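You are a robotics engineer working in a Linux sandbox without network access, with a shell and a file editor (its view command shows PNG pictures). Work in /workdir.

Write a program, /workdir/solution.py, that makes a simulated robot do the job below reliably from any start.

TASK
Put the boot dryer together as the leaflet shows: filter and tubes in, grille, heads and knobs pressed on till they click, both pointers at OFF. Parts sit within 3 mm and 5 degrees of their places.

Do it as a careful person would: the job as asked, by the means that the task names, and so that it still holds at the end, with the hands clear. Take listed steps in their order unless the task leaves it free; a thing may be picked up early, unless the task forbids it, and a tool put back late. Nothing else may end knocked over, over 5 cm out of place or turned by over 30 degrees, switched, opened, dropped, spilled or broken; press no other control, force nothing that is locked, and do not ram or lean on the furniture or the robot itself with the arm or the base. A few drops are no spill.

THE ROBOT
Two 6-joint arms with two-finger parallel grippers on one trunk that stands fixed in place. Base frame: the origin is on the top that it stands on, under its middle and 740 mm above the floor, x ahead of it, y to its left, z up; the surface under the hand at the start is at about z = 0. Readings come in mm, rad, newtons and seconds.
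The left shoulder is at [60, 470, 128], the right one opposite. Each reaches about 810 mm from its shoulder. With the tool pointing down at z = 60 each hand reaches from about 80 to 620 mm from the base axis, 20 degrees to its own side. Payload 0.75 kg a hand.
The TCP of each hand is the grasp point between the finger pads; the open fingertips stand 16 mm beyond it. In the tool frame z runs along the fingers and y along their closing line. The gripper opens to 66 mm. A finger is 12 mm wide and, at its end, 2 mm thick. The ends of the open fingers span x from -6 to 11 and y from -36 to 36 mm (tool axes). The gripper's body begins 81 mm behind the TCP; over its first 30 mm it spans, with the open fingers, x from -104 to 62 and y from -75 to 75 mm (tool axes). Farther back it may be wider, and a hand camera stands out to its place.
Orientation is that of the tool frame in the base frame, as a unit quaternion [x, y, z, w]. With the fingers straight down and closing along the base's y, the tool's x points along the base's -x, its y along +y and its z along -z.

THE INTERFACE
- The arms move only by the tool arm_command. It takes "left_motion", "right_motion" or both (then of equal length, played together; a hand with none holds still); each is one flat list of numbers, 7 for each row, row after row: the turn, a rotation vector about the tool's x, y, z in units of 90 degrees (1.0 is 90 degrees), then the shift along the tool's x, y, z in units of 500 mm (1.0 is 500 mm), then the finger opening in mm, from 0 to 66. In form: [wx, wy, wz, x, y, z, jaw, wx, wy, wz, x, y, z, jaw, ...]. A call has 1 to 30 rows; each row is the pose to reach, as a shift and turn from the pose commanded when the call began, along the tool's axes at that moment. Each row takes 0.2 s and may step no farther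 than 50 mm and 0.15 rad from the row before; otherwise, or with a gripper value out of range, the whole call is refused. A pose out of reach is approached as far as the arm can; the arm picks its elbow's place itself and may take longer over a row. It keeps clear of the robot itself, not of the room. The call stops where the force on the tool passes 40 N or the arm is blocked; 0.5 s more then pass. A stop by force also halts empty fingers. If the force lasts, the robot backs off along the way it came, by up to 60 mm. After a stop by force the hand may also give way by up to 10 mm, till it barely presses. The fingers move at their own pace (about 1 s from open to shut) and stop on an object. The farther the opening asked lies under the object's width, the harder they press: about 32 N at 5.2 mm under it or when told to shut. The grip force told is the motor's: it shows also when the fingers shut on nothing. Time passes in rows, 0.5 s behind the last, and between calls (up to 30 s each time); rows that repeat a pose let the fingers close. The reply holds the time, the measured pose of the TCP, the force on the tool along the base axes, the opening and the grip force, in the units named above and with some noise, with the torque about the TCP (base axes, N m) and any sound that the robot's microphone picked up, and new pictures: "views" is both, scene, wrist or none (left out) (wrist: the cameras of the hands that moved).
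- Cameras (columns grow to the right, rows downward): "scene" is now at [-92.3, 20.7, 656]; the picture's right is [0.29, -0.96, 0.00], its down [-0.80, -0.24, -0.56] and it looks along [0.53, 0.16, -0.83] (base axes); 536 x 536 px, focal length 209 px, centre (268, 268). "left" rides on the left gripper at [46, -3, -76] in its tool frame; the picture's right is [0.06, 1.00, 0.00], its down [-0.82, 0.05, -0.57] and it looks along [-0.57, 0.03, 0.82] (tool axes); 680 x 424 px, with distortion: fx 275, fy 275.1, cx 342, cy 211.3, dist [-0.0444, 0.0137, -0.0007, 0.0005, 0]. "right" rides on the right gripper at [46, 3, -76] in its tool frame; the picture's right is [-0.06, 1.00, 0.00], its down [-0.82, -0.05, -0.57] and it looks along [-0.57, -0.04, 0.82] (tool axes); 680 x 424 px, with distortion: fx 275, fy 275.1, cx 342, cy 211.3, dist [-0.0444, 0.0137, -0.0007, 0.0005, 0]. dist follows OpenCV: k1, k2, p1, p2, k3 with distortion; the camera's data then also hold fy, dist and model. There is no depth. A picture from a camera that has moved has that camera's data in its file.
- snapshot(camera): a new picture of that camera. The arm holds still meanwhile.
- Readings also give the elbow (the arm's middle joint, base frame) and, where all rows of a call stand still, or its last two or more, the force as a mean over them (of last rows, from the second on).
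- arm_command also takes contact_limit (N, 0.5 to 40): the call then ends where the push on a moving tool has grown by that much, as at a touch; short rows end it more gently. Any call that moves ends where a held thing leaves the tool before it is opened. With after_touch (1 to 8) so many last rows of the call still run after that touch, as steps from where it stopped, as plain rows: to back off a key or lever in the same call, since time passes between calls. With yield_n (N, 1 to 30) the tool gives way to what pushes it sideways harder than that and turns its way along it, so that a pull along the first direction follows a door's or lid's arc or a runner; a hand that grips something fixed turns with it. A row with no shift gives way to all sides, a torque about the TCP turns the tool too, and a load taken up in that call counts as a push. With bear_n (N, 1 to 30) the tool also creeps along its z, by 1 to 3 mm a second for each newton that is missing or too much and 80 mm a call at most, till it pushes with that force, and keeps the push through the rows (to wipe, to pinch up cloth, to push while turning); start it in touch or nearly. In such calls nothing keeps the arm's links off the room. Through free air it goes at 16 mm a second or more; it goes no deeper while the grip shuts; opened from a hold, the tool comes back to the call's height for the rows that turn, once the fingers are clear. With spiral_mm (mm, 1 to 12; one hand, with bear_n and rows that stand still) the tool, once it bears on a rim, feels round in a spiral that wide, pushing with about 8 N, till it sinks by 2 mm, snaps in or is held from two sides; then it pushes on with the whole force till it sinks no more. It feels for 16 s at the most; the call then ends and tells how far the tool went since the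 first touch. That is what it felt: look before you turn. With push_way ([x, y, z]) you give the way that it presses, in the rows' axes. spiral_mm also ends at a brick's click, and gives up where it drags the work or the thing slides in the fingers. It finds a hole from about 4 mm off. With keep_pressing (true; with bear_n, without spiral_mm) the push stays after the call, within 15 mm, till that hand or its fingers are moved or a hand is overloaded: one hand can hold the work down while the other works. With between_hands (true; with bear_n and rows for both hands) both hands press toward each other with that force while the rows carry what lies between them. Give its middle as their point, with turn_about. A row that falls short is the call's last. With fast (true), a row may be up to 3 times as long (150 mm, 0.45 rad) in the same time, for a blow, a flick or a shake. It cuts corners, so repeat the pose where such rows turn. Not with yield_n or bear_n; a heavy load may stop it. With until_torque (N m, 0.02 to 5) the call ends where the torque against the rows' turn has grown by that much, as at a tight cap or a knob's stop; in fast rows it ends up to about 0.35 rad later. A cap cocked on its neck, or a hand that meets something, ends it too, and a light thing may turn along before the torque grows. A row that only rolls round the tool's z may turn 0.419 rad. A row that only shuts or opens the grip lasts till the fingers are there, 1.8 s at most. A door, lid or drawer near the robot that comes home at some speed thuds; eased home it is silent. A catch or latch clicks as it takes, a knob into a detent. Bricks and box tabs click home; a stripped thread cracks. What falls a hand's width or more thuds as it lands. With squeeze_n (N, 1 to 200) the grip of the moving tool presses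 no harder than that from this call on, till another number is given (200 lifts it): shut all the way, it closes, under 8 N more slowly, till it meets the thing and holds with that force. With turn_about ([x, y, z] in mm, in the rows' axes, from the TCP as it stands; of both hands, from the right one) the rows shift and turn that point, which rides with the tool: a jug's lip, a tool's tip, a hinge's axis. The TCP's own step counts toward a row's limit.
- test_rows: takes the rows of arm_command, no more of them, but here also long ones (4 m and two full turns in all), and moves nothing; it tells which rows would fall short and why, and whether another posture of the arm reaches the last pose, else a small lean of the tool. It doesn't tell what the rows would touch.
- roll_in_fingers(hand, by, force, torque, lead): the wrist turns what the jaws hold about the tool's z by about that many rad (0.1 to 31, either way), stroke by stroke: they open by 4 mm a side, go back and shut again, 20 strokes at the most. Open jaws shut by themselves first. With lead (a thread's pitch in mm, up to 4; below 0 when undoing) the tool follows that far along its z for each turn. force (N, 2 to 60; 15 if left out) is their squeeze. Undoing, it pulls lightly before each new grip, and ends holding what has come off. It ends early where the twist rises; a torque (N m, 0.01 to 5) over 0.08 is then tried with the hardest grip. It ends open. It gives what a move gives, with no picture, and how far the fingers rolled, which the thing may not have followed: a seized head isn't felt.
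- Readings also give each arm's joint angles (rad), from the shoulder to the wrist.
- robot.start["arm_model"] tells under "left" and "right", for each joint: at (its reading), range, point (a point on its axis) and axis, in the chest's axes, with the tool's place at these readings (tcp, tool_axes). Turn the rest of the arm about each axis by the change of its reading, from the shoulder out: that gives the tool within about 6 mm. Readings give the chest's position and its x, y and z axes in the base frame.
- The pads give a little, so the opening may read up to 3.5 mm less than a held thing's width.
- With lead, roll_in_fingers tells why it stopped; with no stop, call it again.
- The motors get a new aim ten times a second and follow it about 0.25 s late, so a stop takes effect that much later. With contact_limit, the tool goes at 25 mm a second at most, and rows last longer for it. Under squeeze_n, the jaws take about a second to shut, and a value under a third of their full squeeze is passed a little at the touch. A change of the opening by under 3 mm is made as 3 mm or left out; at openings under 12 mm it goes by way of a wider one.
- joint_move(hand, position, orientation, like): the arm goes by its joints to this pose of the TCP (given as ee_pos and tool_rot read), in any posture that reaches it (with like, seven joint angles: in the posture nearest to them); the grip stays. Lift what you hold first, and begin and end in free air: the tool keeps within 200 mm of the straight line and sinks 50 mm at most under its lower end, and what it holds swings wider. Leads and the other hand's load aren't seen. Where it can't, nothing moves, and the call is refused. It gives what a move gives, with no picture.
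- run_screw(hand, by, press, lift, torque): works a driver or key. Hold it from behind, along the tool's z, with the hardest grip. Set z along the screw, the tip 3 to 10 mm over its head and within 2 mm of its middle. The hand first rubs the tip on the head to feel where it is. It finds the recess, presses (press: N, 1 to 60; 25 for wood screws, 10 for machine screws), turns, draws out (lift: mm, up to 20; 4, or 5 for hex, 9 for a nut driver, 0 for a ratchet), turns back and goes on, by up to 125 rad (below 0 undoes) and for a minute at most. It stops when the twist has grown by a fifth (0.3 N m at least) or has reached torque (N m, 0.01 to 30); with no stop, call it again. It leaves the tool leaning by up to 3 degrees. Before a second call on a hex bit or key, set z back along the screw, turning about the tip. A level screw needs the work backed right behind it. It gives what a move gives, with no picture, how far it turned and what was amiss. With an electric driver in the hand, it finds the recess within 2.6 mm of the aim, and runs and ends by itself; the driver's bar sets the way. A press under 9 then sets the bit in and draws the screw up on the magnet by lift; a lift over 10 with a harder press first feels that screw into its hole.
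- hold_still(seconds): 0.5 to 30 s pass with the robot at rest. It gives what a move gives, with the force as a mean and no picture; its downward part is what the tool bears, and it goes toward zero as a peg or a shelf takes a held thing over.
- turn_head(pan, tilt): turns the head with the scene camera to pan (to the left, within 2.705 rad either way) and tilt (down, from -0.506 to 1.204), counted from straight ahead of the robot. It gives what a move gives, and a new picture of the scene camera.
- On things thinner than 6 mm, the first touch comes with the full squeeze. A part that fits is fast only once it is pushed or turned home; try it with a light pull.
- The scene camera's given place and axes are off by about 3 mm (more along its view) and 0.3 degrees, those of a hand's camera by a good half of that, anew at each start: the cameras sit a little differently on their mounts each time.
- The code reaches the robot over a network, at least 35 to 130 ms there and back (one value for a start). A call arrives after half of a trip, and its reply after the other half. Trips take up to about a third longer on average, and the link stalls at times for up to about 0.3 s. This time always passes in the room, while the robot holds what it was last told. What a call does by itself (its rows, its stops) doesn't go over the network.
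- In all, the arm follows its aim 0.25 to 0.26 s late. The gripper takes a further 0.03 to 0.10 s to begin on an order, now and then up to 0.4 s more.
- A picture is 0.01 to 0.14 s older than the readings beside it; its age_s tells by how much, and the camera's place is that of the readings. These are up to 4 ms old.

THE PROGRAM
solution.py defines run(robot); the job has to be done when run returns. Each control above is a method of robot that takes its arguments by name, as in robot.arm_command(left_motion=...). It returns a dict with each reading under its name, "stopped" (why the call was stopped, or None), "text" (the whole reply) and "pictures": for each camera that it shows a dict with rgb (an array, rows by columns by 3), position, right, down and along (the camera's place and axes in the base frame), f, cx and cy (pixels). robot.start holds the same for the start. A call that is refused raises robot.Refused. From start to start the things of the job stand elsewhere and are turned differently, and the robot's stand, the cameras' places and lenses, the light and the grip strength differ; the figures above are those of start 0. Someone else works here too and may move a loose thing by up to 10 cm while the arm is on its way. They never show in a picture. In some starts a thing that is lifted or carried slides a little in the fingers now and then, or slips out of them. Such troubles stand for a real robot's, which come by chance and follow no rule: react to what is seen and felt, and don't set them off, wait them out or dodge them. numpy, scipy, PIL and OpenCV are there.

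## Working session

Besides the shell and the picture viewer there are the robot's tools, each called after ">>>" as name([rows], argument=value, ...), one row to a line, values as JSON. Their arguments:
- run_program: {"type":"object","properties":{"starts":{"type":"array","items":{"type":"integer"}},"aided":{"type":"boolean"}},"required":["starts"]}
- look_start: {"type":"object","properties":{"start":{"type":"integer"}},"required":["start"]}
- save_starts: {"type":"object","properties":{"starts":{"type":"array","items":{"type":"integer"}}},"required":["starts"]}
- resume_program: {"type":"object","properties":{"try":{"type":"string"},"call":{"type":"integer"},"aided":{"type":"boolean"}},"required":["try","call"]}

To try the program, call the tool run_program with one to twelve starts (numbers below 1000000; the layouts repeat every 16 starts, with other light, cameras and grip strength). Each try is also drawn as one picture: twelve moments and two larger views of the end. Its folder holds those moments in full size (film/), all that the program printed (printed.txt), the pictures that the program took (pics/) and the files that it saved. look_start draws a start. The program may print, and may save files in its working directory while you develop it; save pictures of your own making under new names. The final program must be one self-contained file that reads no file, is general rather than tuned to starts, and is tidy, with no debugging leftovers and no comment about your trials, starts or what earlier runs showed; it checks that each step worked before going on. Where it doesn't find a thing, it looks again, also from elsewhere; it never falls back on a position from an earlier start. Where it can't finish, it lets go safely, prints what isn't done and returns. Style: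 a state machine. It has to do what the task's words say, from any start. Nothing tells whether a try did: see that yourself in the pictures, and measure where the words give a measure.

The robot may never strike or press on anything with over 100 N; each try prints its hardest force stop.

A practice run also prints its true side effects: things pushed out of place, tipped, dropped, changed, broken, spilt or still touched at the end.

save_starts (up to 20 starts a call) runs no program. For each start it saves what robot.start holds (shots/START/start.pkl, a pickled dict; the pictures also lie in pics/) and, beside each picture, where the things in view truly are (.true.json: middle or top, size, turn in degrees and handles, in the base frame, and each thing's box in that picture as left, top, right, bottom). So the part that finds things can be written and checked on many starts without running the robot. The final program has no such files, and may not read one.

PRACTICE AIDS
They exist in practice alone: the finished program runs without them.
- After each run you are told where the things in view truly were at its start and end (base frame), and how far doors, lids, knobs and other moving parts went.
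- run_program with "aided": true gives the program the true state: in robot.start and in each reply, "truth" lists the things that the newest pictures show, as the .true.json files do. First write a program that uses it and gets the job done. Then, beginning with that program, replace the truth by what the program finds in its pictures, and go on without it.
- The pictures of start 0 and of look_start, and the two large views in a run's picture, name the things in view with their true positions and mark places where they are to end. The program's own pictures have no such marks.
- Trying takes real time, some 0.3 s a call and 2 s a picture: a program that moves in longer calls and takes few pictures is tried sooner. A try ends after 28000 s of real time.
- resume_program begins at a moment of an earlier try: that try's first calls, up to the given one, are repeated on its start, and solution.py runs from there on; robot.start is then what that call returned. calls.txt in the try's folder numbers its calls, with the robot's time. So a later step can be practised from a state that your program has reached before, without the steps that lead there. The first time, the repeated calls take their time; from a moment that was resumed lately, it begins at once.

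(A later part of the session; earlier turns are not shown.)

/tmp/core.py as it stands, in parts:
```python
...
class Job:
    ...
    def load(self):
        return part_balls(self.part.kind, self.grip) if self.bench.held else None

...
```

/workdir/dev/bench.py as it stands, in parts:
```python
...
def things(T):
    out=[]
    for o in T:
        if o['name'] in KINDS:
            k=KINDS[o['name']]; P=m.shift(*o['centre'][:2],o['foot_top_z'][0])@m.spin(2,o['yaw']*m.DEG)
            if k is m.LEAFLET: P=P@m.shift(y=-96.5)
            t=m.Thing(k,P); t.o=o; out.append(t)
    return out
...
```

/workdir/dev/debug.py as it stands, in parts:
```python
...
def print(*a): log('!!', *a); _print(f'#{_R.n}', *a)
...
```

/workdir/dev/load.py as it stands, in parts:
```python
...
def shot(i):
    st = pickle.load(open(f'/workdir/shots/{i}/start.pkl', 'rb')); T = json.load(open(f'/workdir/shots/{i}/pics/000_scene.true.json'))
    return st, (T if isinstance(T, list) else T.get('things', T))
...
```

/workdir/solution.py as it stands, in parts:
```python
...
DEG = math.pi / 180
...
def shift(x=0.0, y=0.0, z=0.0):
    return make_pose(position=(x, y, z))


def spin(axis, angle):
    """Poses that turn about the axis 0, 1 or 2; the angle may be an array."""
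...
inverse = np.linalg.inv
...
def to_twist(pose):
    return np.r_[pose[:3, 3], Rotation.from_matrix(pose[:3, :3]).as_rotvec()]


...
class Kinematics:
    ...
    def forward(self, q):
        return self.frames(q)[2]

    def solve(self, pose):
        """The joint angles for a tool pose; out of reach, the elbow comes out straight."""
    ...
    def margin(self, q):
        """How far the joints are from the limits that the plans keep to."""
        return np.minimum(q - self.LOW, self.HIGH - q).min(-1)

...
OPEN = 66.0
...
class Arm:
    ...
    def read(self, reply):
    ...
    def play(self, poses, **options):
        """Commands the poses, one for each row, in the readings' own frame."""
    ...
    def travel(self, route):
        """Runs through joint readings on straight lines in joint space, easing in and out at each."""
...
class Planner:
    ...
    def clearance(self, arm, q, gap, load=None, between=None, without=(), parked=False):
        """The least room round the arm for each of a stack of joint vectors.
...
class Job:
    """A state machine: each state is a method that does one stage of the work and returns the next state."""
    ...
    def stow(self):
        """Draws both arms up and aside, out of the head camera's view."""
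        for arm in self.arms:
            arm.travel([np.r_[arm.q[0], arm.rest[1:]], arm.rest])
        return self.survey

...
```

```bash
cd /workdir; sed -n 1,290p src/h_job.py
```

```text
# ---------------------------------------------------------------- the job

class Job:
    """A state machine: each state is a method that does one stage of the work and returns the next state."""
    SETBACKS = 8
    HARDEST_PUSH = 33.0

    def __init__(self, robot):
        self.robot = robot
        self.calibration = Calibration()
        self.arms = [Arm(robot, side, self.calibration) for side in ("left", "right")]
        self.bench = Bench(robot, self.arms, self.calibration)
        self.planner = Planner(self.arms, self.bench.things)
        self.step = self.part = self.tool = self.grip = self.aside = self.turn = None
        self.setbacks = self.rounds = self.misses = self.unfound = 0
        self.tamped = False

    def run(self):
        state = self.stow
        while state:
            try:
                state = state()
            except (Hindered, self.robot.Refused) as trouble:
                print(f"{state.__name__}: {trouble}")
                self.setbacks += 1
                if state == self.give_up:
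                    break
                if isinstance(trouble, Slipped) and self.bench.held:
                    state = self.follow_slip
                else:
                    state = self.recover if self.setbacks < self.SETBACKS else self.give_up
        undone = [step.kind.name for step in self.bench.steps if not step.part or not self.at_off(step)]
        print("Not done: " + ", ".join(undone) if undone else "The boot dryer is put together.")

    # ------------------------------------------------------------ helpers

    @property
    def load(self):
        return part_balls(self.part.kind, self.grip) if self.bench.held else None

    def go(self, arm, pose):
        load = self.load if arm is self.arm else None
        route = self.planner.route(arm, pose, arm.gap, load, without=(self.bench.held,))
        if route is None:
            raise Hindered(f"no free way for the {arm.side} arm")
        arm.travel(route)

    def park(self, keep=None):
        for arm in self.arms:
            if arm is not keep and not arm.parked:
                self.go(arm, arm.kinematics.forward(arm.rest))
        if self.bench.held:
            self.part.pose = self.arm.pose @ self.grip

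    def back_off(self, arm):
        """Draws the hand back along its fingers and then up, as far as there is room."""
        for move in (lambda pose: pose @ shift(z=-50), lambda pose: moved(pose, 50 * UP)):
            q = arm.kinematics.solve(np.array([arm.pose, move(arm.pose)]))
            room = self.planner.clearance(arm, q, arm.gap, without=(self.bench.held,))
            if arm.kinematics.margin(q[1]) > -0.1 and room[1] > min(room[0] - 2, 10):
                arm.move(move(arm.pose))

    def would_see(self, arm, pose):
        """The hand camera's view, without a picture, from a pose of the tool."""
        view = copy.copy(arm.view)
        view.pose, view.covered, view.blockers = pose @ arm.mount, np.zeros_like(view.covered), self.bench.things
        view.cover_fingers(arm.mount, arm.gap)
        return view

    def viewpoint(self, arm, thing, poses, extra=0.0):
        """The one of the tool poses from which the hand camera sees the thing best, or None."""
        cost = self.planner.rate(arm, poses[:, None], arm.gap, load=self.load, without=(self.bench.held,)) + extra
        for index in np.flatnonzero(cost < np.inf):
            if self.bench.held:
                self.part.pose = poses[index] @ self.grip
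            cost[index] += 600 / (len(Outline(self.would_see(arm, poses[index]), thing, thing.pose).pixels) + 10)
        return poses[cost.argmin()] if cost.min() < np.inf else None

    def lookouts(self, arm, count=5):
        """Tool poses from which the hand camera sees most of the table between them."""
        x, y, _ = arm.kinematics.shoulder
        draws = self.planner.random.uniform((-20, 200, 305, -20, -160), (105, 620, 380, 50, 160), (1500, 5))
        poses = np.array([shift(x, y) @ spin(2, -np.sign(y) * bearing * DEG) @ shift(reach, 0, z)
                          @ spin(1, math.pi - tilt * DEG) @ spin(2, roll * DEG) for bearing, reach, z, tilt, roll in draws])
        poses = poses[self.planner.rate(arm, poses[:, None], OPEN) < 4.5][:250]
        spots = spots_round((280, 0.45 * y), 420, 30)[:, :3]
        spots = spots[(spots[:, 0] > 0) & (spots[:, 0] < 620)]
        spots[:, 2] = support(spots, self.bench.dryer) + 15
        sights = []
        for pose in poses:
            view = self.would_see(arm, pose)
            seen = view.shows(view.project(spots)) & in_sight(view, None, spots)
            sights.append(seen * np.minimum(1, 420 / np.linalg.norm(spots - view.pose[:3, 3], axis=1)))
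        chosen, covered = [], np.zeros(len(spots))
        for _ in range(min(count, len(poses))):
            chosen.append(np.maximum(sights, covered).sum(1).argmax())
            covered = np.maximum(covered, sights[chosen[-1]])
        return sorted(poses[chosen], key=lambda pose: arm.kinematics.solve(pose)[5])

    def look_in_hand(self):
        """Takes a picture and finds how the part sits between the fingers."""
        arm, part = self.arm, self.part
        if arm.gap < 2 * part.kind.radius - 8:
            raise Slipped("the fingers are empty")
        view = arm.look()
        part.pose = arm.pose @ self.grip
        at_pads = inverse(self.grip) @ shift(z=PAD)
        held, slid = [fit_thing(view, part, carried_over(doubt, at_pads))
                      for doubt in (spread(1.5, 1, 1.5, 0.015, 0.04, 0.015), spread(6, 1.5, 6, 0.03, 0.2, 0.03))]
        fit = slid if not held or (slid and slid.score > 1.08 * held.score) else held
        if fit and fit.matched > 0.45:
            part.pose = part.pose @ from_twist(fit.twist)
        if part.kind.pointer:
            self.read_pointer(view, part)
        self.grip = inverse(arm.pose) @ part.pose
        return view

    @staticmethod
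    def read_pointer(view, knob):
        """Turns the knob's frame so that its y runs along the pointer."""
        angle = pointer_angle(view, knob)
        if angle is not None:
            knob.pose, knob.aimed = knob.pose @ spin(2, angle - math.pi / 2), True
        return angle is not None

    @staticmethod
    def at_off(step):
        return not step.kind.pointer or abs(heading(step.sits)) < 2.5 * DEG

    def over(self, height):
        """The tool's pose that holds the part that high over its goal."""
        goal = self.bench.goal(self.step) if self.aside is None else self.aside
        return moved(goal @ self.turn, height * UP) @ inverse(self.grip)

    @property
    def host_slot(self):
        return "part" if self.step.below else "dryer"

    def lower(self, floor, entry, hardest):
        """Lowers the held part, pushing harder where it doesn't sink, till it clicks, reaches the floor or sticks.

        It gives the height at which the part ends. On the rim of the entry, the push stays light.
        """
        arm, force = self.arm, 0.0
        trail = arm.trail_toward(moved(arm.pose, -10 * UP))
        arm.clicked = False
        height = arm.pose[2, 3] - self.over(0)[2, 3]
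        for _ in range(40):
            limit = hardest if height < entry - 4 else 7
            if arm.clicked or height < floor + 0.8 or force > limit + 12 or (force > 3 and arm.force[2] > limit):
                break
            arm.push(self.over(max(height - (2 if force else 4), floor - 1)), trail, force)
            before, height = height, arm.pose[2, 3] - self.over(0)[2, 3]
            force = force + 3.5 if before - height < 0.8 else max(0.0, force - (before - height))
        return height

    def let_go(self):
        """Opens the fingers as wide as there is room, and draws the hand back."""
        arm, part = self.arm, self.part
        arm.relax()
        q = arm.kinematics.solve(np.array([arm.pose, arm.pose @ shift(z=-25)]))
        openings = np.linspace(OPEN, opening_for(part.kind), 3)
        part.pose, self.bench.held = arm.pose @ self.grip, None
        arm.set_jaw(max(openings, key=lambda gap: min(self.planner.clearance(arm, q, gap, without=(part,)).min(), 8)))
        arm.move(arm.pose @ shift(z=-55), step=12)
        arm.set_jaw(OPEN)

    # ------------------------------------------------------------ states

    def stow(self):
        """Draws both arms up and aside, out of the head camera's view."""
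        for arm in self.arms:
            arm.travel([np.r_[arm.q[0], arm.rest[1:]], arm.rest])
        return self.survey

    def survey(self):
        """Finds the dryer, the leaflet and the parts with the head camera."""
        bench = self.bench
        self.park()
        bench.follow_dryer()
        for pan, tilt in ((0.3, 0.9), (-0.3, 0.9), (0.0, 1.1), (None, None)):
            view = bench.scene()
            if bench.find_fixtures(view):
                break
            if pan is None:
                raise Hindered("the dryer or its leaflet isn't to be seen")
            self.robot.turn_head(pan=pan, tilt=tilt)
        bench.review(view)
        if not self.arms[0].calibrated:
            bench.search([view], bench.SURE)
        return self.carry if bench.held else self.calibrate

    def calibrate(self):
        """Learns an arm's errors from three looks at the dryer."""
        arm = next((arm for arm in self.arms if not arm.calibrated), None)
        if not arm:
            return self.search if len(self.bench.missing) > self.unfound else self.choose
        dryer, sightings = self.bench.dryer, 0
        away = dryer.pose[:3, 3] - arm.kinematics.shoulder
        above = shift(*dryer.pose[:2, 3]) @ spin(2, math.atan2(away[1], away[0]))
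        self.planner.floor = 165.0 * bool(self.bench.missing)
        for swing, tilt in ((0, 15), (-35, 10), (35, 10)):
            turned = spin(2, swing * DEG) @ spin(1, math.pi - tilt * DEG)
            poses = [above @ shift(*offset) @ turned for offset in grid((-50, -100, -150, -200), (-40, 0, 40), (200, 240))]
            pose = self.viewpoint(arm, dryer, np.array(poses))
            if pose is not None:
                self.go(arm, pose)
                sightings += self.bench.observe(arm, arm.look(), "dryer")
        self.park()
        self.planner.floor = 0.0
        if not sightings or not self.bench.dryer_stayed(self.bench.scene()):
            self.calibration.forget(arm)
            raise Hindered(f"the {arm.side} hand's camera doesn't find the dryer in its place")
        arm.calibrated = True
        return self.calibrate

    def search(self):
        """Looks over the table with all cameras for the parts that are missing."""
        bench, views = self.bench, [self.bench.scene()]
        self.planner.floor = 280.0
        for arm in self.arms:
            for pose in self.lookouts(arm):
                self.go(arm, pose)
                view = arm.look()
                bench.observe(arm, view, "dryer")
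                views.append(bench.mask_robot(view, arm))
            self.park()
        self.planner.floor = 0.0
        for least in (bench.SURE, bench.LIKELY):
            bench.search(views, least)
        self.unfound = len(bench.missing)
        return self.choose

    def choose(self):
        """Picks the next step, a part for it and a grasp."""
        bench, planner = self.bench, self.planner
        pending = [step for step in bench.steps if not step.part or not self.at_off(step)]
        if not pending:
            return None
        self.rounds += 1
        if self.rounds > 4 * self.SETBACKS:
            return self.give_up
        self.aside, self.tamped = None, False
        if pending[0].part:
            pairs = [(pending[0].part, pending[0])]
        else:
            pairs = [(part, step) for step in pending if step.kind is pending[0].kind
                     for part in bench.loose if part.kind is step.kind]
        if not pairs:
            self.unfound = 0
            raise Hindered(f"no {pending[0].kind.name} is to be seen")
        plans = [(planner.grasp(part, self.next_pose(step)), part, step) for part, step in pairs]
        grasp, self.part, self.step = min(plans, key=lambda plan: plan[0].cost if plan[0] else np.inf)
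        if not grasp:
            grasp, self.aside, self.part, self.step = self.make_way(pairs)
        self.arm, self.tool = grasp.arm, grasp.tool
        return self.approach

    def next_pose(self, step):
        """Where the step's part goes next: to its seat or, if it is a knob that sits there, some way toward OFF."""
        if step.part:
            return step.part.pose @ spin(2, -np.clip(heading(step.sits), -48 * DEG, 48 * DEG))
        return self.bench.goal(step)

    def make_way(self, pairs):
        """A grasp that puts a part aside: one of the wanted parts, to be gripped anew, or else a neighbour of one."""
        loose = self.bench.loose
        moves = [(part, step, self.bench.goal(step)) for part, step in pairs if part in loose]
        neighbours = [(thing_distance(apply(other.pose, other.kind.height / 2 * UP), part), other, step)
                      for part, step in pairs for other in loose if other is not part]
        moves += [(other, step, None) for distance, other, step in sorted(neighbours, key=lambda n: n[0]) if distance < 140]
        for part, step, goal in moves:
            plan = self.planner.relay(part, goal)
            if plan:
                return *plan, part, step
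        raise Hindered(f"the {pairs[0][0].kind.name} can't be gripped")

    def approach(self):
        """Brings the hand before the part and checks that it is there and how it is turned."""
        arm, part, bench = self.arm, self.part, self.bench
        self.park(keep=arm)
        self.calibration.watch("part", part, doubt_about(part, 4, 0.06))
        self.go(arm, part.pose @ self.tool @ shift(z=-Planner.STANDOFF))
        view, expected, aimed = arm.look(), part.pose, part.aimed
        if not bench.observe(arm, view, "part"):
            if part in bench.loose:
                bench.lose(part)
            raise Hindered(f"the {part.kind.name} isn't where it was")
        if part.kind.pointer and lean(part.pose) < 40 * DEG:
```

```bash
cd /workdir; sed -n 290,510p src/h_job.py; cat dev/sab.py; cat dev/debug.py
```

```text
        if part.kind.pointer and lean(part.pose) < 40 * DEG:
            self.read_pointer(view, part)
        for step in bench.steps:
            if step.kind is part.kind and part in bench.loose and not step.part and bench.host(step):
                sits = inverse(bench.goal(step)) @ part.pose
                if np.hypot(*sits[:2, 3]) < 3 and lean(sits) < 5 * DEG and abs(sits[2, 3]) < step.entry - 2:
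                    self.step, arm.clicked = step, False
                    return self.verify
        if part.aimed > aimed or np.linalg.norm(to_twist(inverse(expected) @ part.pose)[3:]) > 12 * DEG:
            return self.choose
        return self.take

    def take(self):
        """Closes in on the part and grips it."""
        arm, part = self.arm, self.part
        arm.move(part.pose @ self.tool @ shift(z=-34))
        if not self.bench.observe(arm, arm.look(), "part"):
            raise Hindered(f"the {part.kind.name} isn't where it was")
        pose = part.pose @ self.tool
        arm.settle(pose @ shift(z=-27), PAD * UP, 1.5, tries=2)
        arm.move(pose @ shift(z=-10), step=10)
        arm.settle(pose, PAD * UP, 1.2, tries=3)
        arm.set_jaw(0)
        if abs(arm.gap - (2 * part.kind.radius - 1.5)) > 4:
            raise Hindered(f"the fingers haven't closed on the {part.kind.name}")
        grip = inverse(arm.pose) @ part.pose
        self.grip = from_twist([0, 0, 0, *np.cross(grip[:3, 2], unit(grip[:3, 2] * (1, 0, 1)))]) @ grip
        self.grip[1, 3] = 0
        self.bench.held, arm.clicked = part, False
        return self.twist if part is self.step.part else self.lift

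    def lift(self):
        self.arm.move(moved(self.arm.pose, 45 * UP))
        self.look_in_hand()
        return self.carry if self.aside is None else self.put_aside

    def carry(self):
        """Takes the part to its host and checks that the host is there."""
        arm, step, bench = self.arm, self.step, self.bench
        self.aside, self.misses = None, 0
        self.turn = self.planner.arrival(arm, self.part, bench.goal(step), inverse(self.grip))
        if self.turn is None:
            return self.put_aside
        self.calibration.loosen("dryer", spread(1, 1, 0.01, 1e-4, 1e-4, 0.004))
        if step.below:
            self.calibration.watch("part", step.below.part, spread(2, 2, 1.5, 0.02, 0.02, 0.001))
        entry = self.over(step.entry)
        offsets = grid((-30, 0, 30), (-50, 0, 50), (22, 55))
        facing = spin(2, math.atan2(entry[1, 1], entry[0, 1]) + math.pi / 2)
        poses = np.array([moved(entry, offset) for offset in apply(facing, offsets)])
        pose = self.viewpoint(arm, bench.host(step), poses, np.linalg.norm(offsets, axis=1) / 40)
        self.go(arm, self.over(step.entry + 22) if pose is None else pose)
        view = self.look_in_hand()
        seen = bench.observe(arm, view, self.host_slot)
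        if seen is False:
            self.calibration.loosen(self.host_slot, spread(5, 5, 0.1, 0.001, 0.001, 0.02))
            seen = bench.observe(arm, view, self.host_slot)
        if not (bench.dryer_stayed(bench.scene()) if seen is None else seen):
            raise Hindered(f"the {bench.host(step).kind.name} isn't where it was")
        return self.align

    def align(self):
        """Sets the part right over its entry."""
        arm, entry = self.arm, self.step.entry
        arm.move(self.over(entry + 20))
        arm.move(self.over(entry + 11))
        self.bench.observe(arm, self.look_in_hand(), self.host_slot)
        arm.move(self.over(entry + 6))
        arm.settle(self.over(entry + 3), self.grip[:3, 3], 0.8)
        return self.press

    def press(self):
        """Lowers the part into its seat, and presses it till it clicks if it is of that kind."""
        arm, step, kind = self.arm, self.step, self.part.kind
        fingertips = apply(inverse(self.grip), [(x, 0, 16) for x in (-6, 11)])[:, 2].min()
        floor = max(-3.5, step.entry + 1 - fingertips) if kind.proud else -3.5
        if self.misses == 2 and (self.arm.pose[2, 3] - self.over(0)[2, 3]) > step.entry:
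            self.lower(floor, step.entry, 7)
            arm.play([arm.command] * 3, bear_n=9, spiral_mm=5, push_way=[float(way) for way in -arm.command[2, :3]])
            arm.relax()
        height = self.lower(floor, step.entry, self.HARDEST_PUSH if kind.clicks else 8)
        if not arm.clicked and (kind.clicks or height > max(floor, 0) + 1.8):
            arm.relax()
            self.bench.observe(arm, self.look_in_hand(), self.host_slot)
            sits = inverse(self.bench.goal(step)) @ self.part.pose
            self.misses += 1
            if kind.bore and 1.5 < sits[2, 3] < 12 and self.misses < 5:
                return self.press
            if sits[2, 3] > 6 or lean(sits) > 4 * DEG or np.hypot(*sits[:2, 3]) > 3:
                if self.misses > 3:
                    raise Hindered(f"the {kind.name} doesn't go in")
                return self.align
        self.let_go()
        return self.verify

    def twist(self):
        """Turns a knob that sits on its shaft toward OFF."""
        arm, knob = self.arm, self.part
        self.look_in_hand()
        goal = self.next_pose(self.step)
        turn = self.planner.arrival(arm, knob, goal, inverse(self.grip))
        goal = goal if turn is None else goal @ turn
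        axis, pose = shift(*knob.pose[:3, 3]), arm.pose
        for _ in range(3):
            angle = heading(inverse(knob.pose) @ goal)
            if abs(angle) < 0.8 * DEG:
                break
            count = math.ceil(abs(angle) / (5 * DEG))
            for _ in range(count):
                pose = axis @ spin(2, angle / count) @ inverse(axis) @ pose
                arm.push(pose, -arm.SAG, 0.0)
            self.look_in_hand()
        self.let_go()
        return self.verify

    def verify(self):
        """Looks whether the part sits in its place."""
        arm, step, part, bench = self.arm, self.step, self.part, self.bench
        view = arm.look()
        bench.observe(arm, view, "dryer")
        part.pose = bench.goal(step) @ spin(2, heading(inverse(bench.goal(step)) @ part.pose))
        self.calibration.watch("part", part, spread(1.5, 1.5, 3, 0.03, 0.03, 0.001))
        seen = bench.observe(arm, view, "part")
        if part.kind.pointer:
            self.read_pointer(view, part)
        sits = inverse(bench.goal(step)) @ part.pose
        centred = seen and np.hypot(*sits[:2, 3]) < 3 and lean(sits) < 5 * DEG
        if part.kind.clicks:
            seated = arm.clicked or part is step.part or (self.tamped and centred and sits[2, 3] < 1.5)
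        else:
            seated = centred and sits[2, 3] < (2.5 if self.tamped or part.kind.bore else 1.0)
        if centred and not seated and not self.tamped and sits[2, 3] < step.entry - 2:
            return self.tamp
        if not seated:
            if not seen:
                bench.lose(part)
            raise Hindered(f"the {part.kind.name} doesn't sit in its place")
        if part is not step.part:
            self.setbacks = self.rounds = 0
        step.part, step.sits = part, spin(2, heading(sits))
        return self.survey

    def tamp(self):
        """Pushes a part that stands proud of its seat home, with the fingertips on its top."""
        arm, part = self.arm, self.part
        self.tamped, rotation = True, arm.pose[:3, :3]
        corner = min((rotation @ (x, 0, 16) for x in (-6, 11)), key=lambda corner: corner[2])
        goal = self.bench.goal(self.step)
        self.turn, self.grip = np.eye(4), inverse(make_pose(rotation, apply(goal, part.kind.height * UP) - corner)) @ goal
        proud = part.pose[2, 3] - goal[2, 3]
        arm.set_jaw(2 * part.kind.bore)
        arm.move(self.over(proud + 15))
        arm.settle(self.over(proud + 4), self.grip[:3, 3], 1.5, tries=2)
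        self.lower(-3.5, np.inf, self.HARDEST_PUSH if part.kind.clicks else 16)
        arm.relax()
        arm.move(moved(arm.pose, 12 * UP) @ shift(z=-25))
        arm.set_jaw(OPEN)
        return self.verify

    def put_aside(self):
        """Sets the held part down at a free spot of the table."""
        arm, part = self.arm, self.part
        for rest in ([] if self.aside is None else [self.aside]) + self.planner.rests(part):
            self.aside, self.turn = rest, self.planner.arrival(arm, part, rest, inverse(self.grip))
            if self.turn is not None:
                break
        else:
            raise Hindered(f"there is no place for the {part.kind.name}")
        self.go(arm, self.over(45))
        self.look_in_hand()
        arm.move(self.over(20))
        arm.move(self.over(8))
        self.lower(-3.5, np.inf, 5)
        self.let_go()
        part.pose = self.aside @ self.turn if lean(self.aside) < 1 else self.aside
        part.aimed &= lean(self.aside) < 1
        return self.survey

    def follow_slip(self):
        """Looks at the seat if the part has left the fingers right over it; else the part counts as missing."""
        arm, part, bench = self.arm, self.part, self.bench
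        bench.held, goal = None, bench.goal(self.step)
        hovered = inverse(goal) @ arm.pose @ self.grip
        if self.aside is None and np.hypot(*hovered[:2, 3]) < 12 and lean(hovered) < 15 * DEG:
            self.turn = spin(2, heading(hovered))
            part.pose = goal @ self.turn
            arm.set_jaw(OPEN)
            arm.move(arm.pose @ shift(z=-30))
            self.go(arm, self.over(0) @ shift(z=-Planner.STANDOFF))
            return self.verify
        bench.lose(part)
        return self.recover

    def recover(self):
        """Frees the hands after a setback, so that the table can be looked over afresh."""
        self.planner.floor = 0.0
        for arm in self.arms:
            if not arm.parked:
                arm.relax()
                if arm is self.arm and self.bench.held and (arm.clicked or self.part is self.step.part):
                    self.let_go()
                    return self.verify
                if arm is self.arm and self.bench.held:
                    arm.move(moved(arm.pose, 40 * UP))
                else:
                    arm.set_jaw(OPEN)
                    self.back_off(arm)
        return self.survey

    def give_up(self):
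        """Puts down what is held and takes the hands away."""
        if self.bench.held:
            self.put_aside()
        self.park()


def run(robot):
    Job(robot).run()

# ================= drop test (development) =================
_dropped, _lift, _srng = set(), Job.lift, []
def lift(self):
    state = _lift(self)
    if not _srng: _srng.append(np.random.default_rng(int(abs(self.robot.start['left_ee_pos'][0] * 1000 + self.robot.start['right_ee_pos'][1] * 10)) + SAB_SEED))
    rng, arm, key = _srng[0], self.arm, self.bench.steps.index(self.step)
    if self.aside is not None or key in _dropped or self.part.kind.name not in SAB_KINDS: return state
    _dropped.add(key)
    self.turn = self.planner.arrival(arm, self.part, self.bench.goal(self.step), inverse(self.grip))
    route = self.turn is not None and self.planner.route(arm, self.over(self.step.entry + 25), arm.gap, self.load, without=(self.part,))
    if not route: return state
    poses = []; arm.play = poses.extend; arm.travel(route); del arm.play
    k = max(2, int(len(poses) * rng.uniform(0.2, 1.05))); arm.play(poses[:k]); angle = 0
    if rng.uniform() < SAB_TUMBLE:
        for a in rng.permutation([-80, -65, -50, 50, 65, 80]):
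            for rise in (0, 40, 80):
                P = moved(arm.pose, rise * UP) @ spin(1, a * DEG)
                if not angle and self.planner.rate(arm, np.array([[blend(arm.pose, P, s) for s in (0.3, 0.6, 1)]]), arm.gap, load=self.load, without=(self.part,))[0] < np.inf:
                    arm.move(P); angle = a
    arm.jaw = OPEN; arm.play([arm.command] * 3 if angle else (poses[k:k + 3] + [poses[min(k + 2, len(poses) - 1)]] * 3))
    print('DROP', self.part.kind.name, f'{k}/{len(poses)} angle {angle} from', (arm.pose @ self.grip)[:3, 3].round(), [(o['centre'], o['tilt']) for o in _R.truth if o['name'] == self.part.kind.name])
    raise Slipped('dropped')
Job.lift = lift
SAB_KINDS = 'air filter, filter grille, heat knob, timer knob, glove tube, boot tube, glove head, boot head'
SAB_SEED, SAB_TUMBLE = 0, 0.4

# ================= development wrapper =================
import pickle as _pk, os as _os, time as _time
np.set_printoptions(precision=1, suppress=True, linewidth=200)
_LOG = open('trace.txt', 'w') if __name__ != 'solution' or not _os.path.exists('dev') else None
_print = print
def log(*a): _print(*a, file=_LOG, flush=True)
def print(*a): log('!!', *a); _print(f'#{_R.n}', *a)
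class _Rec:
    def __init__(s, robot):
        s._r = robot; s.start = robot.start; s.Refused = robot.Refused; s.log = [('start', {}, s._strip(robot.start))]; s.n = 0; s.truth = robot.start.get('truth'); s.clock = 0
    def _strip(s, r):
        r = dict(r)
        if 'pictures' in r: r['pictures'] = {c: {k: (v if k != 'rgb' else int(np.asarray(v)[::7, ::7].astype(int).sum())) for k, v in p.items()} for c, p in r['pictures'].items()}
        return r
    def __getattr__(s, name):
        def call(**kw):
            r = getattr(s._r, name)(**kw); s.n += 1; s.log.append((name, kw, s._strip(r)))
            s.truth = r.get('truth', s.truth); s.clock = r.get('clock', s.clock)
            if name != 'snapshot':
                extra = [l for l in r['text'].split('\n') if not l.startswith(('clock', 'left_', 'right_', 'chest', 'head pan', 'left joints allow', 'right joints allow'))]
                if extra or r['stopped']: log(f'   #{s.n} t={s.clock} {name}', {k: v for k, v in kw.items() if 'motion' not in k}, '|', ' / '.join(extra)[:300])
            return r
        return call
_R = None
_fit_thing = fit_thing
def fit_thing(view, thing, covariance):
    f = _fit_thing(view, thing, covariance)
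    if f: log(f'   #{_R.n} fit{"" if view.size[0] == 680 else "-scene"} {thing.kind.name}: m={f.matched:.2f} n={f.count} s={f.score:.2f} d={f.twist[:3]} {np.degrees(f.twist[3:])}')
    else: log(f'   #{_R.n} fit {thing.kind.name}: none')
    _R.fits.append((_R.n, thing.kind.name, thing.pose.copy(), covariance, view.pose.copy(), [(o.kind.name, o.pose.copy()) for o in view.blockers if o is not thing], f and dict(vars(f))))
    return f
def _tr(p):
    c = apply(p.pose, (0, 0, p.kind.height / 2)); T = [o for o in (_R.truth or []) if o['name'] == p.kind.name]
    if not T: return ''
    o = min(T, key=lambda o: np.linalg.norm(o['centre'] - c)); return f" truth {o['centre']} yaw {o['yaw']} tilt {o['tilt']}"
def _desc(p): return f"{p.kind.name}@{apply(p.pose, (0, 0, p.kind.height / 2))} lean {lean(p.pose) / DEG:.0f} yaw {heading(p.pose) / DEG:.1f}"
def _wrap(cls, name, after=None, before=None):
    f = getattr(cls, name)
    def g(self, *a, **k):
        if before: before(self, *a, **k)
        r = f(self, *a, **k)
        if after: after(self, r, *a, **k)
        return r
    g.__name__ = name; setattr(cls, name, g)
def _state(name):
    def before(j):
        log(f'#{_R.n} t={_R.clock} cpu={_time.process_time():.0f} {name.upper()}' + (f' {j.arm.side} {_desc(j.part)} tilt {180 - lean(j.tool) / DEG:.0f} aside={j.aside is not None}' if name == 'approach' else ''))
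        _R.states.append((_R.n, name, [(t.kind.name, t.pose.copy()) for t in j.bench.things]))
    _wrap(Job, name, before=before)
for _n in 'stow survey calibrate search choose approach take lift carry align press twist verify tamp put_aside follow_slip recover give_up'.split(): _state(_n)
_wrap(PartSearch, 'find', lambda s, r, kinds, least: log(f'   #{_R.n} search', [k.name for k in kinds] if len(kinds) < 5 else len(kinds), least, *[f'\n      {_desc(p)} r={p.rating:.2f}{_tr(p)}' for p in r]))
_wrap(Bench, 'lose', lambda s, r, p: log('   lost', _desc(p)))
_wrap(Arm, 'settle', lambda s, r, pose, point, *a, **k: log('   settled', apply(s.pose, point) - apply(pose, point), np.degrees(to_twist(s.pose @ inverse(pose))[3:]), f'#{_R.n}'))
_wrap(Arm, 'push', lambda s, r, pose, trail, force: log(f'   #{_R.n} push {force:.0f} h={s.pose[2, 3] - _J.over(0)[2, 3]:.1f} off', apply(s.pose, _J.grip[:3, 3])[:2] - apply(pose, _J.grip[:3, 3])[:2], 'F', s.force, 'gap', s.gap))
_wrap(Job, 'look_in_hand', lambda j, r: log('   pads in part', apply(inverse(j.grip), PAD * UP), 'gap', j.arm.gap, _desc(j.part), _tr(j.part)))
_wrap(Job, 'verify', lambda j, r: log('   RESULT', _desc(j.part), 'rel', (inverse(j.bench.goal(j.step)) @ j.part.pose)[:3, 3], r.__name__, f'turn {heading(inverse(j.bench.goal(j.step)) @ j.part.pose) / DEG:.1f}', _tr(j.part)))
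def run(robot):
    global _R, _J
    _R = _Rec(robot); _R.fits = []; _R.states = []
    try: _J = Job(_R); _J.run()
    except Exception:
        import traceback; log(traceback.format_exc()); raise
    finally: _pk.dump((_R.log, _R.fits), open('log.pkl', 'wb')); _pk.dump(_R.states, open('states.pkl', 'wb')); _print(f'calls {_R.n} cpu {_time.process_time():.0f}')
```

```bash
cd /workdir; grep -h "^   #[0-9]* t=" runs/01[1-5]_*/trace.txt | sed 's/^   #[0-9]* t=[0-9.]* //' | sed 's/[0-9]\+\(\.[0-9]\+\)\?/N/g' | sort | uniq -c | sort -rn | head -50 | cut -c1-400
```

```text
    236 arm_command {} | stops so far: N, the hardest at N N
     86 arm_command {} | heard: snap
     42 arm_command {} | right hand out of reach, approached as far as the arm can: row N (row N: joint N at its end (N is at the shoulder); short by N mm and N rad) / stops so far: N, the hardest at N N
     34 arm_command {} | right hand out of reach, approached as far as the arm can: row N (row N: joint N, N at its end (N is at the shoulder); short by N mm and N rad) / stops so far: N, the hardest at N N
     23 arm_command {} | right hand out of reach, approached as far as the arm can: row N (row N: the arm would meet the robot's body; short by N mm and N rad) / stops so far: N, the hardest at N N
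     11 arm_command {} | stops so far: N, the hardest at N N / stopped in row N (left hand): the force on the tool passed its limit at N N (the readings are from after the stop); the commanded pose is now the measured one
     11 arm_command {} | left hand out of reach, approached as far as the arm can: row N (row N: joint N at its end (N is at the shoulder); short by N mm and N rad)
      8 arm_command {} | heard: thud
      6 arm_command {} | right hand out of reach, approached as far as the arm can: row N (row N: joint N at its end (N is at the shoulder); short by N mm and N rad)
      6 arm_command {} | left hand out of reach, approached as far as the arm can: row N (row N: the arm is stretched; short by N mm and N rad)
      3 arm_command {} | right hand out of reach, approached as far as the arm can: row N (row N: the arm would meet the robot's body; short by N mm and N rad)
      3 arm_command {} | right hand out of reach, approached as far as the arm can: row N (row N: the arm can't take that pose from this posture; short by N mm and N rad) / stops so far: N, the hardest at N N
      3 arm_command {} | left hand out of reach, approached as far as the arm can: row N (row N: the arm would meet the robot's body; short by N mm and N rad)
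      2 arm_command {} | stops so far: N, the hardest at N N / stopped in row N (right hand): the force on the tool passed its limit at N N (the readings are from after the stop); the commanded pose is now the measured one
      2 arm_command {} | right hand out of reach, approached as far as the arm can: row N (row N: the arm is stretched; short by N mm and N rad) / stops so far: N, the hardest at N N
      2 arm_command {} | right hand out of reach, approached as far as the arm can: row N (row N: the arm can't take that pose from this posture; short by N mm and N rad)
      2 arm_command {} | heard: thud, thud
      2 arm_command {} | heard: pop
      2 arm_command {'bear_n': N, 'spiral_mm': N, 'push_way': [N, -N, N]} | the left tool went since the first touch: [N, -N, -N]
      1 arm_command {} | right hand out of reach, approached as far as the arm can: row N (row N: joint N, N at its end (N is at the shoulder); short by N mm and N rad)
      1 arm_command {} | heard: thud / stops so far: N, the hardest at N N / stopped in row N (right hand): the held thing left the tool; the commanded pose is now the measured one
      1 arm_command {} | heard: thud / stopped in row N (left hand): the held thing left the tool; the commanded pose is now the measured one
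      1 arm_command {'bear_n': N, 'spiral_mm': N, 'push_way': [N, N, N]} | stops so far: N, the hardest at N N
      1 arm_command {'bear_n': N, 'spiral_mm': N, 'push_way': [N, -N, N]} | the left tool went since the first touch: [N, N, N]
      1 arm_command {'bear_n': N, 'spiral_mm': N, 'push_way': [N, -N, N]} | the left tool went since the first touch: [N, -N, N]
      1 arm_command {'bear_n': N, 'spiral_mm': N, 'push_way': [N, -N, N]} | the left tool went since the first touch: [-N, -N, -N]
```

```bash
cd /workdir; cat dev/sync.py; cat dev/load.py; cat dev/tr.sh; cat dev/sum.sh; cat dev/sub.py; cat dev/build.sh
```

```text
import sys; sys.path.insert(0,'/workdir/dev')
from load import *
m = core()
pose = lambda r, s: m.make_pose(m.Rotation.from_quat(r[s + '_tool_rot']).as_matrix(), r[s + '_ee_pos'])
for d in sorted(sum([glob.glob(f'/workdir/runs/{a}*') for a in sys.argv[1:]], [])):
  log = pickle.load(open(d + '/log.pkl', 'rb'))[0]; shown = 0
  for s in ('left', 'right'):
    for n, (call, kw, r) in enumerate(log):
      if s + '_motion' in kw:
        L = [l for l in r['text'].split('\n') if 'reach' in l or 'went' in l]
        if L and shown < 5: shown += 1; print(os.path.basename(d), n, len(kw[s + '_motion']) // 7, np.array(r[s + '_joint angles']), L[0][-210:].replace('hand out of reach, approached as far as the arm can', ''))
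import sys, pickle, glob, os, importlib.util, numpy as np, cv2
np.set_printoptions(precision=2, suppress=True, linewidth=200)
def core():
    src = ''.join(open(f).read() for f in sorted(glob.glob('/workdir/src/*.py')))
    open('/tmp/core.py', 'w').write(src)
    spec = importlib.util.spec_from_file_location('core', '/tmp/core.py'); m = importlib.util.module_from_spec(spec); sys.modules['core'] = m; spec.loader.exec_module(m); return m
class Run:
    def __init__(s, name):
        s.dir = glob.glob(f'/workdir/runs/{name}*')[0] if not os.path.isdir(f'/workdir/runs/{name}') else f'/workdir/runs/{name}'
        s.log, s.fits = pickle.load(open(s.dir + '/log.pkl', 'rb')); s.files = {}
        left = {c: sorted(glob.glob(f'{s.dir}/pics/*_{c}.png'), key=lambda f: int(os.path.basename(f).split('_')[0])) for c in ('left', 'right', 'scene')}
        for n, (name, kw, r) in enumerate(s.log):
            for c in r.get('pictures', {}):
                if left[c]: s.files[n, c] = left[c].pop(0)
    def picture(s, n, c=None):
        P = s.log[n][2]['pictures']; c = c or list(P)[0]
        rgb = cv2.imread(s.files[n, c])[..., ::-1]
        assert int(rgb[::7, ::7].astype(int).sum()) == P[c]['rgb'], (n, c, s.files[n, c])
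        return c, {**P[c], 'rgb': rgb}
    def reply(s, n):
        while 'clock' not in s.log[n][2]: n -= 1
        return s.log[n][2]
    def view(s, m, n, pose=None):
        c, p = s.picture(n); v = m.View(p)
        if c != 'scene':
            st = s.log[0][2]; T = m.make_pose(m.Rotation.from_quat(st[c + '_tool_rot']).as_matrix(), st[c + '_ee_pos'])
            v.mount = m.inverse(T) @ m.View(s.picture(0, c)[1]).pose; v.gap = s.reply(n)[c + '_finger_gap']; v.cover_fingers(v.mount, v.gap)
        if pose is not None: v.pose = pose
        return v
import json
def shot(i):
    st = pickle.load(open(f'/workdir/shots/{i}/start.pkl', 'rb')); T = json.load(open(f'/workdir/shots/{i}/pics/000_scene.true.json'))
    return st, (T if isinstance(T, list) else T.get('things', T))
SHOTS = sorted(int(os.path.basename(d)) for d in glob.glob('/workdir/shots/*'))
#!/bin/bash
# tr.sh RUN FROM TO [pattern] : trace lines between calls
awk -v a=$2 -v b=$3 '{ if (match($0, /#[0-9]+/)) n = substr($0, RSTART + 1, RLENGTH - 1) + 0; if (n >= a && n <= b) print }' /workdir/runs/$1*/trace.txt | grep -v "settled\|CALIBRATE\|fit-scene\|SURVEY\|CHOOSE" | grep -E "${4:-.}" | sed 's/ t=[0-9.]* cpu=[0-9]*//; s/  */ /g' | cut -c1-${W:-190}
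#!/bin/bash
# sum.sh RUNPREFIX : short summary per start
for d in /workdir/runs/$1*; do echo "== $(basename $d)"; grep "!!\|lost\|TAMP\|TWIST\|SEARCH\|PUT_ASIDE\|Traceback\|Error\|stopped\|thud\|heard: [^s]" $d/trace.txt | cut -c1-${2:-150} | head -${3:-14}; done
def sub(f, a, b, n=1):
    f = f if '/' in f else [p for p in __import__('glob').glob('/workdir/src/*.py') if p.split('/')[-1].startswith(f)][0]
    s = open(f).read(); assert s.count(a) >= 1, (f, a); assert n == 0 or s.count(a) == 1, ('many', f, a); open(f, 'w').write(s.replace(a, b))
#!/bin/bash
# build.sh [dev|final]
cd /workdir
if [ "$1" = final ]; then cat src/*.py > solution.py; else cat src/*.py $2 dev/debug.py > solution.py; fi
python3 -c "import solution"
```

```bash
cd /workdir; python3 dev/sync.py 011 012 013 014 015 | cut -c1-260
```

```text
013_start17 530 24 [ 0.52  1.04  0.    0.23 -0.05  1.92  1.56] left : row 22 (row 22: the arm is stretched; short by 12.0 mm and 0.017 rad)
013_start17 536 23 [0.05 0.85 0.   0.23 0.44 2.21 0.87] left : row 13 (row 13: joint 5 at its end (1 is at the shoulder); short by 18.0 mm and 0.052 rad)
013_start17 538 30 [0.04 0.79 0.   0.3  0.42 2.18 0.8 ] left : row 3 (row 3: joint 5 at its end (1 is at the shoulder); short by 9.0 mm and 0.017 rad)
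014_start18 291 3 [ 0.98  0.67  0.    1.05 -0.18  0.71  0.17] the left tool went since the first touch: [-1.1, -0.3, -0.9]
015_start27 383 2 [1.4  0.35 0.   1.88 0.42 0.61 2.03] right : row 1 (row 1: the arm would meet the robot's body; short by 4.0 mm and 0.0 rad)
015_start27 384 2 [1.4  0.35 0.   1.88 0.42 0.61 2.03] right : row 1 (row 1: the arm would meet the robot's body; short by 4.0 mm and 0.0 rad)
015_start27 385 2 [1.4  0.35 0.   1.88 0.42 0.61 2.03] right : row 1 (row 1: the arm would meet the robot's body; short by 4.0 mm and 0.0 rad)
015_start27 406 3 [ 1.01  0.25  0.    1.96 -1.67  0.01  1.64] right : row 1 (row 1: the arm can't take that pose from this posture; short by 11.0 mm and 0.052 rad)
015_start27 407 4 [ 1.    0.25  0.    1.96 -1.7   0.01  1.67] right : row 1 (row 1: the arm can't take that pose from this posture; short by 13.0 mm and 0.052 rad)
015_start28 113 3 [ 0.89  0.37  0.    1.52 -0.06  1.09  0.17] the left tool went since the first touch: [2.7, 1.2, 0.1]
015_start28 176 3 [ 0.89  0.37  0.    1.52 -0.03  1.09  0.04] the left tool went since the first touch: [1.1, -0.7, -0.1]
015_start28 238 3 [ 0.9   0.4   0.    1.48 -0.05  1.14  0.17] the left tool went since the first touch: [2.1, -0.5, 0.0]
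015_start28 294 3 [ 0.9   0.39  0.    1.49 -0.05  1.13  0.18] the left tool went since the first touch: [2.4, -1.8, -0.1]
015_start30 231 2 [ 1.47  0.54  0.    1.47  0.08  1.   -0.34] left : row 1 (row 1: the arm would meet the robot's body; short by 6.0 mm and 0.0 rad)
015_start30 232 2 [ 1.47  0.54  0.    1.47  0.08  1.   -0.34] left : row 1 (row 1: the arm would meet the robot's body; short by 6.0 mm and 0.017 rad)
015_start30 233 2 [ 1.47  0.54  0.    1.47  0.08  1.   -0.34] left : row 1 (row 1: the arm would meet the robot's body; short by 5.0 mm and 0.017 rad)
015_start30 411 22 [1.02 0.64 0.   0.23 0.01 1.8  2.21] left : row 18 (row 18: the arm is stretched; short by 20.0 mm and 0.052 rad)
015_start30 415 25 [-0.14 -0.2   0.    1.14 -0.08  2.19 -0.27] left : row 24 (row 24: joint 5 at its end (1 is at the shoulder); short by 5.0 mm and 0.035 rad)
```

```bash
cd /workdir; python3 - <<'E'
import sys; sys.path.insert(0,'dev')
from load import *
st,T=shot(0)
print(st['arm_model']['left']); print(st['arm_model']['right'])
log=pickle.load(open('runs/015_start30/log.pkl','rb'))[0]
print(log[5][2]['text'])
E
```

```text
{'at': [0.86935, 0.08831, 0.0, 1.25856, -0.00052, 1.8106, 0.86533], 'range': [[-3.05433, 3.05433], [-1.81514, 1.22173], [0.0, 0.0], [0.03491, 3.10669], [-3.05433, 3.05433], [-1.8326, 2.19911], [-3.05433, 3.05433]], 'point': [[60.0, 470.0, -48.0], [60.0, 470.0, 0.0], [60.0, 470.0, 0.0], [115.3, 404.5, 293.6], [241.2, 255.5, 338.0], [304.1, 181.0, 360.2], [303.1, 182.3, 255.5]], 'axis': [[0.0, 0.0, -1.0], [0.7639, 0.6453, 0.0], [0.0, 0.0, 0.0], [0.7639, 0.6453, 0.0], [-0.6292, 0.7449, -0.2221], [0.7639, 0.6454, 0.0004], [0.0098, -0.0123, 0.9999]], 'slides': [False, False, False, False, False, False, False], 'tcp': [302.2, 183.5, 160.5], 'tool_axes': [[-1.0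, 0.0031, 0.0091], [0.0032, 0.9999, 0.0123], [-0.009, 0.0123, -0.9999]]}
{'at': [0.94771, 0.53948, 0.0, 0.75241, 0.00087, 1.86855, 0.94422], 'range': [[-3.05433, 3.05433], [-1.81514, 1.22173], [0.0, 0.0], [0.03491, 3.10669], [-3.05433, 3.05433], [-1.8326, 2.19911], [-3.05433, 3.05433]], 'point': [[60.0, -470.0, -48.0], [60.0, -470.0, 0.0], [60.0, -470.0, 0.0], [179.7, -303.4, 226.8], [292.0, -147.2, 281.9], [348.1, -69.2, 309.4], [346.8, -70.7, 204.7]], 'axis': [[0.0, 0.0, 1.0], [-0.812, 0.5836, 0.0], [0.0, 0.0, 0.0], [-0.812, 0.5836, 0.0], [0.561, 0.7807, 0.2754], [-0.8122, 0.5834, 0.0008], [-0.0117, -0.0148, -0.9998]], 'slides': [False, False, False, False, False, False, False], 'tcp': [345.8, -72.1, 109.7], 'tool_axes': [[-0.9999, -0.0028, 0.0109], [-0.003, 0.9999, -0.0148], [-0.0109, -0.0148, -0.9998]]}
taken
```

```bash
cd /workdir; cat > dev/e_keepout.py <<'E'

def run(robot):
    import pickle
    job = Job(robot); job.stow()
    arm = job.arms[0]; K = arm.kinematics
    def quat(p): return [float(v) for v in Rotation.from_matrix(p[:3,:3]).as_quat()]
    A = K.solve(shift(300, 250, 300) @ spin(1, math.pi))
    arm.travel([A]); arm.travel([arm.rest]); r0 = arm.reading.copy()
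    arm.travel([A]); print('at A', to_twist(inverse(arm.command) @ arm.reading))
    p = arm.reading.copy(); q = arm.q
    r = robot.joint_move(hand='left', position=[float(v) for v in p[:3,3]], orientation=quat(p), like=[float(v) for v in np.insert(q, 2, 0)])
    print(r['text']); arm.read(r); print('after joint_move', to_twist(inverse(p) @ arm.reading))
    arm.command = p
    arm.play([p] * 3); print('still', to_twist(inverse(p) @ arm.reading))
    arm.travel([A]); arm.travel([arm.rest]); print('rest error', to_twist(inverse(r0) @ arm.reading))
    rng = np.random.default_rng(0); out = []
    for arm in job.arms:
        K = arm.kinematics; s = 1 if arm.side == 'left' else -1
        arm.travel([K.solve(shift(250, s * 200, 330) @ spin(1, math.pi))])
        n = 0
        while n < 450:
            P = shift(rng.uniform(-120, 260), s * rng.uniform(-150, 330), rng.uniform(5, 330)) @ spin(2, rng.uniform(-3.14, 3.14)) @ spin(1, math.pi - rng.uniform(-40, 90) * DEG)
            q = K.solve(P)
            if K.margin(q) < 0 or np.abs(K.forward(q) - P).max() > 0.1: continue
            job.planner.things[:] = []
            c = job.planner.clearance(arm, q[None], OPEN, parked=True)[0]
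            if not -12 < c < 45: continue
            q0 = K.solve(arm.command); path = K.forward(np.linspace(q0, q, 9))
            if job.planner.clearance(arm, K.solve(path[1:-1]), OPEN, parked=True).min() < c: continue
            rows = []
            for pose in path[1:]:
                t = to_twist(inverse(arm.command) @ pose); rows += [*(t[3:] / (math.pi / 2)), *(t[:3] / 500), 66]
            try: text = robot.test_rows(**{arm.side + '_motion': [float(v) for v in rows]})['text']
            except robot.Refused as e: text = 'REF ' + str(e)
            if n < 4: print(round(c), text[:500])
            out.append((arm.side, q, c, text)); n += 1
        arm.travel([arm.rest])
    pickle.dump(out, open('keepout.pkl', 'wb'))
E
cat src/*.py dev/e_keepout.py > solution.py; python3 -c "import solution"
```

```text
(no output)
```

>>> run_program(starts=[0], aided=true)

```text
start 0: the program ran to its end; ended at 181 s after 913 calls; force stops 0; side effects: none; picture: runs/016_start0/film.png
truly, at the start (base frame, mm): dryer base middle [438.0, 13.0, 44.0], turned -92.0 degrees; air filter middle [209.0, 228.0, 11.0], turned 125.0 degrees; boot tube middle [352.0, 393.0, 83.0], turned 51.0 degrees; boot tube middle [412.0, 269.0, 83.0], turned 98.0 degrees; glove tube middle [326.0, 319.0, 55.0], turned -92.0 degrees; glove tube middle [293.0, 238.0, 55.0], turned -90.0 degrees; filter grille middle [257.0, -7.0, 14.0], turned -120.0 degrees; heat knob middle [304.0, -85.0, 11.0], turned 12.0 degrees; timer knob middle [272.0, -186.0, 11.0], turned -135.0 degrees; boot head middle [211.0, 138.0, 25.0], turned -123.0 degrees; boot head middle [271.0, 396.0, 25.0], turned 120.0 degrees; glove head middle [86.0, -184.0, 23.0], turned 52.0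 degrees; glove head middle [125.0, -52.0, 23.0], turned 101.0 degrees; leaflet middle [655.0, 50.0, 133.0], turned -92.0 degrees
truly, at the end (base frame, mm): dryer base middle [438.0, 13.0, 44.0], turned -92.0 degrees; air filter middle [209.0, 228.0, 11.0], turned 125.0 degrees; boot tube middle [352.0, 393.0, 83.0], turned 51.0 degrees; boot tube middle [412.0, 269.0, 83.0], turned 98.0 degrees; glove tube middle [326.0, 319.0, 55.0], turned -92.0 degrees; glove tube middle [293.0, 238.0, 55.0], turned -90.0 degrees; filter grille middle [257.0, -7.0, 14.0], turned -120.0 degrees; heat knob middle [304.0, -85.0, 11.0], turned 12.0 degrees; timer knob middle [272.0, -186.0, 11.0], turned -135.0 degrees; boot head middle [211.0, 138.0, 25.0], turned -123.0 degrees; boot head middle [271.0, 396.0, 25.0], turned 120.0 degrees; glove head middle [86.0, -184.0, 23.0], turned 52.0 degrees; glove head middle [125.0, -52.0, 23.0], turned 101.0 degrees
at A [ 1.47980867e+00  3.39386146e+00 -5.65806718e-01 -2.16944514e-03
  3.42977349e-03 -7.31017338e-04]
clock: 23.1
left_ee_pos: [299.8, 250.7, 301.1]
left_tool_rot: [0.0, 1.0, -0.002, 0.001]
left_contact_force: [0.1, 0.3, 1.0]
left_moment: [-0.05, 0.0, -0.03]
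left_finger_gap: 66.0
left_gripper_force: 0.1
left_joint angles: [0.74, -0.091, 0.0, 1.431, 0.002, 1.798, 0.738]
left_elbow: [84.0, 448.2, 431.9]
right_ee_pos: [299.5, -520.8, 350.3]
right_tool_rot: [0.003, 1.0, 0.009, 0.003]
right_contact_force: [1.8, -0.1, 2.8]
right_moment: [0.0, 0.08, 0.01]
right_finger_gap: 66.0
right_gripper_force: 0.1
right_joint angles: [-0.223, -0.3, 0.0, 1.468, 0.021, 1.972, -0.211]
right_elbow: [29.0, -463.1, 431.9]
chest position: [-0.1, -0.0, 128.0]
chest axes: [[1.0, 0.0, 0.0], [0.0, 1.0, 0.0], [0.0, 0.0, 1.0]]
head pan, tilt: [0.297, 0.983]
after joint_move [-5.96386847e-01 -6.94580270e-01  9.06576515e-01 -1.99998267e-03
  1.99998267e-03 -1.99998267e-06]
still [-4.95188863e-01 -5.92783294e-01  1.20556873e+00 -1.99998267e-03
  1.99998267e-03 -1.99998267e-06]
rest error [-1.75314389e+00 -2.36485791e+00  2.95701430e+00 -5.98375866e-03
  1.80112736e-02  1.93992176e-03]
-3 every row is in reach
34 every row is in reach
14 left hand would fall short: row 8 (row 8: joint 6 at its end (1 is at the shoulder); short by 11.0 mm and 1.361 rad; another posture of the arm reaches the last pose)
42 every row is in reach
41 every row is in reach
37 every row is in reach
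9 every row is in reach
10 right hand would fall short: row 8 (row 8: the arm would meet the robot's body; short by 7.0 mm and 0.0 rad; no clear posture reaches the last pose from here; it does with the tool turned by [0.227, 0.122, -0.017] rad about the base axes)
```

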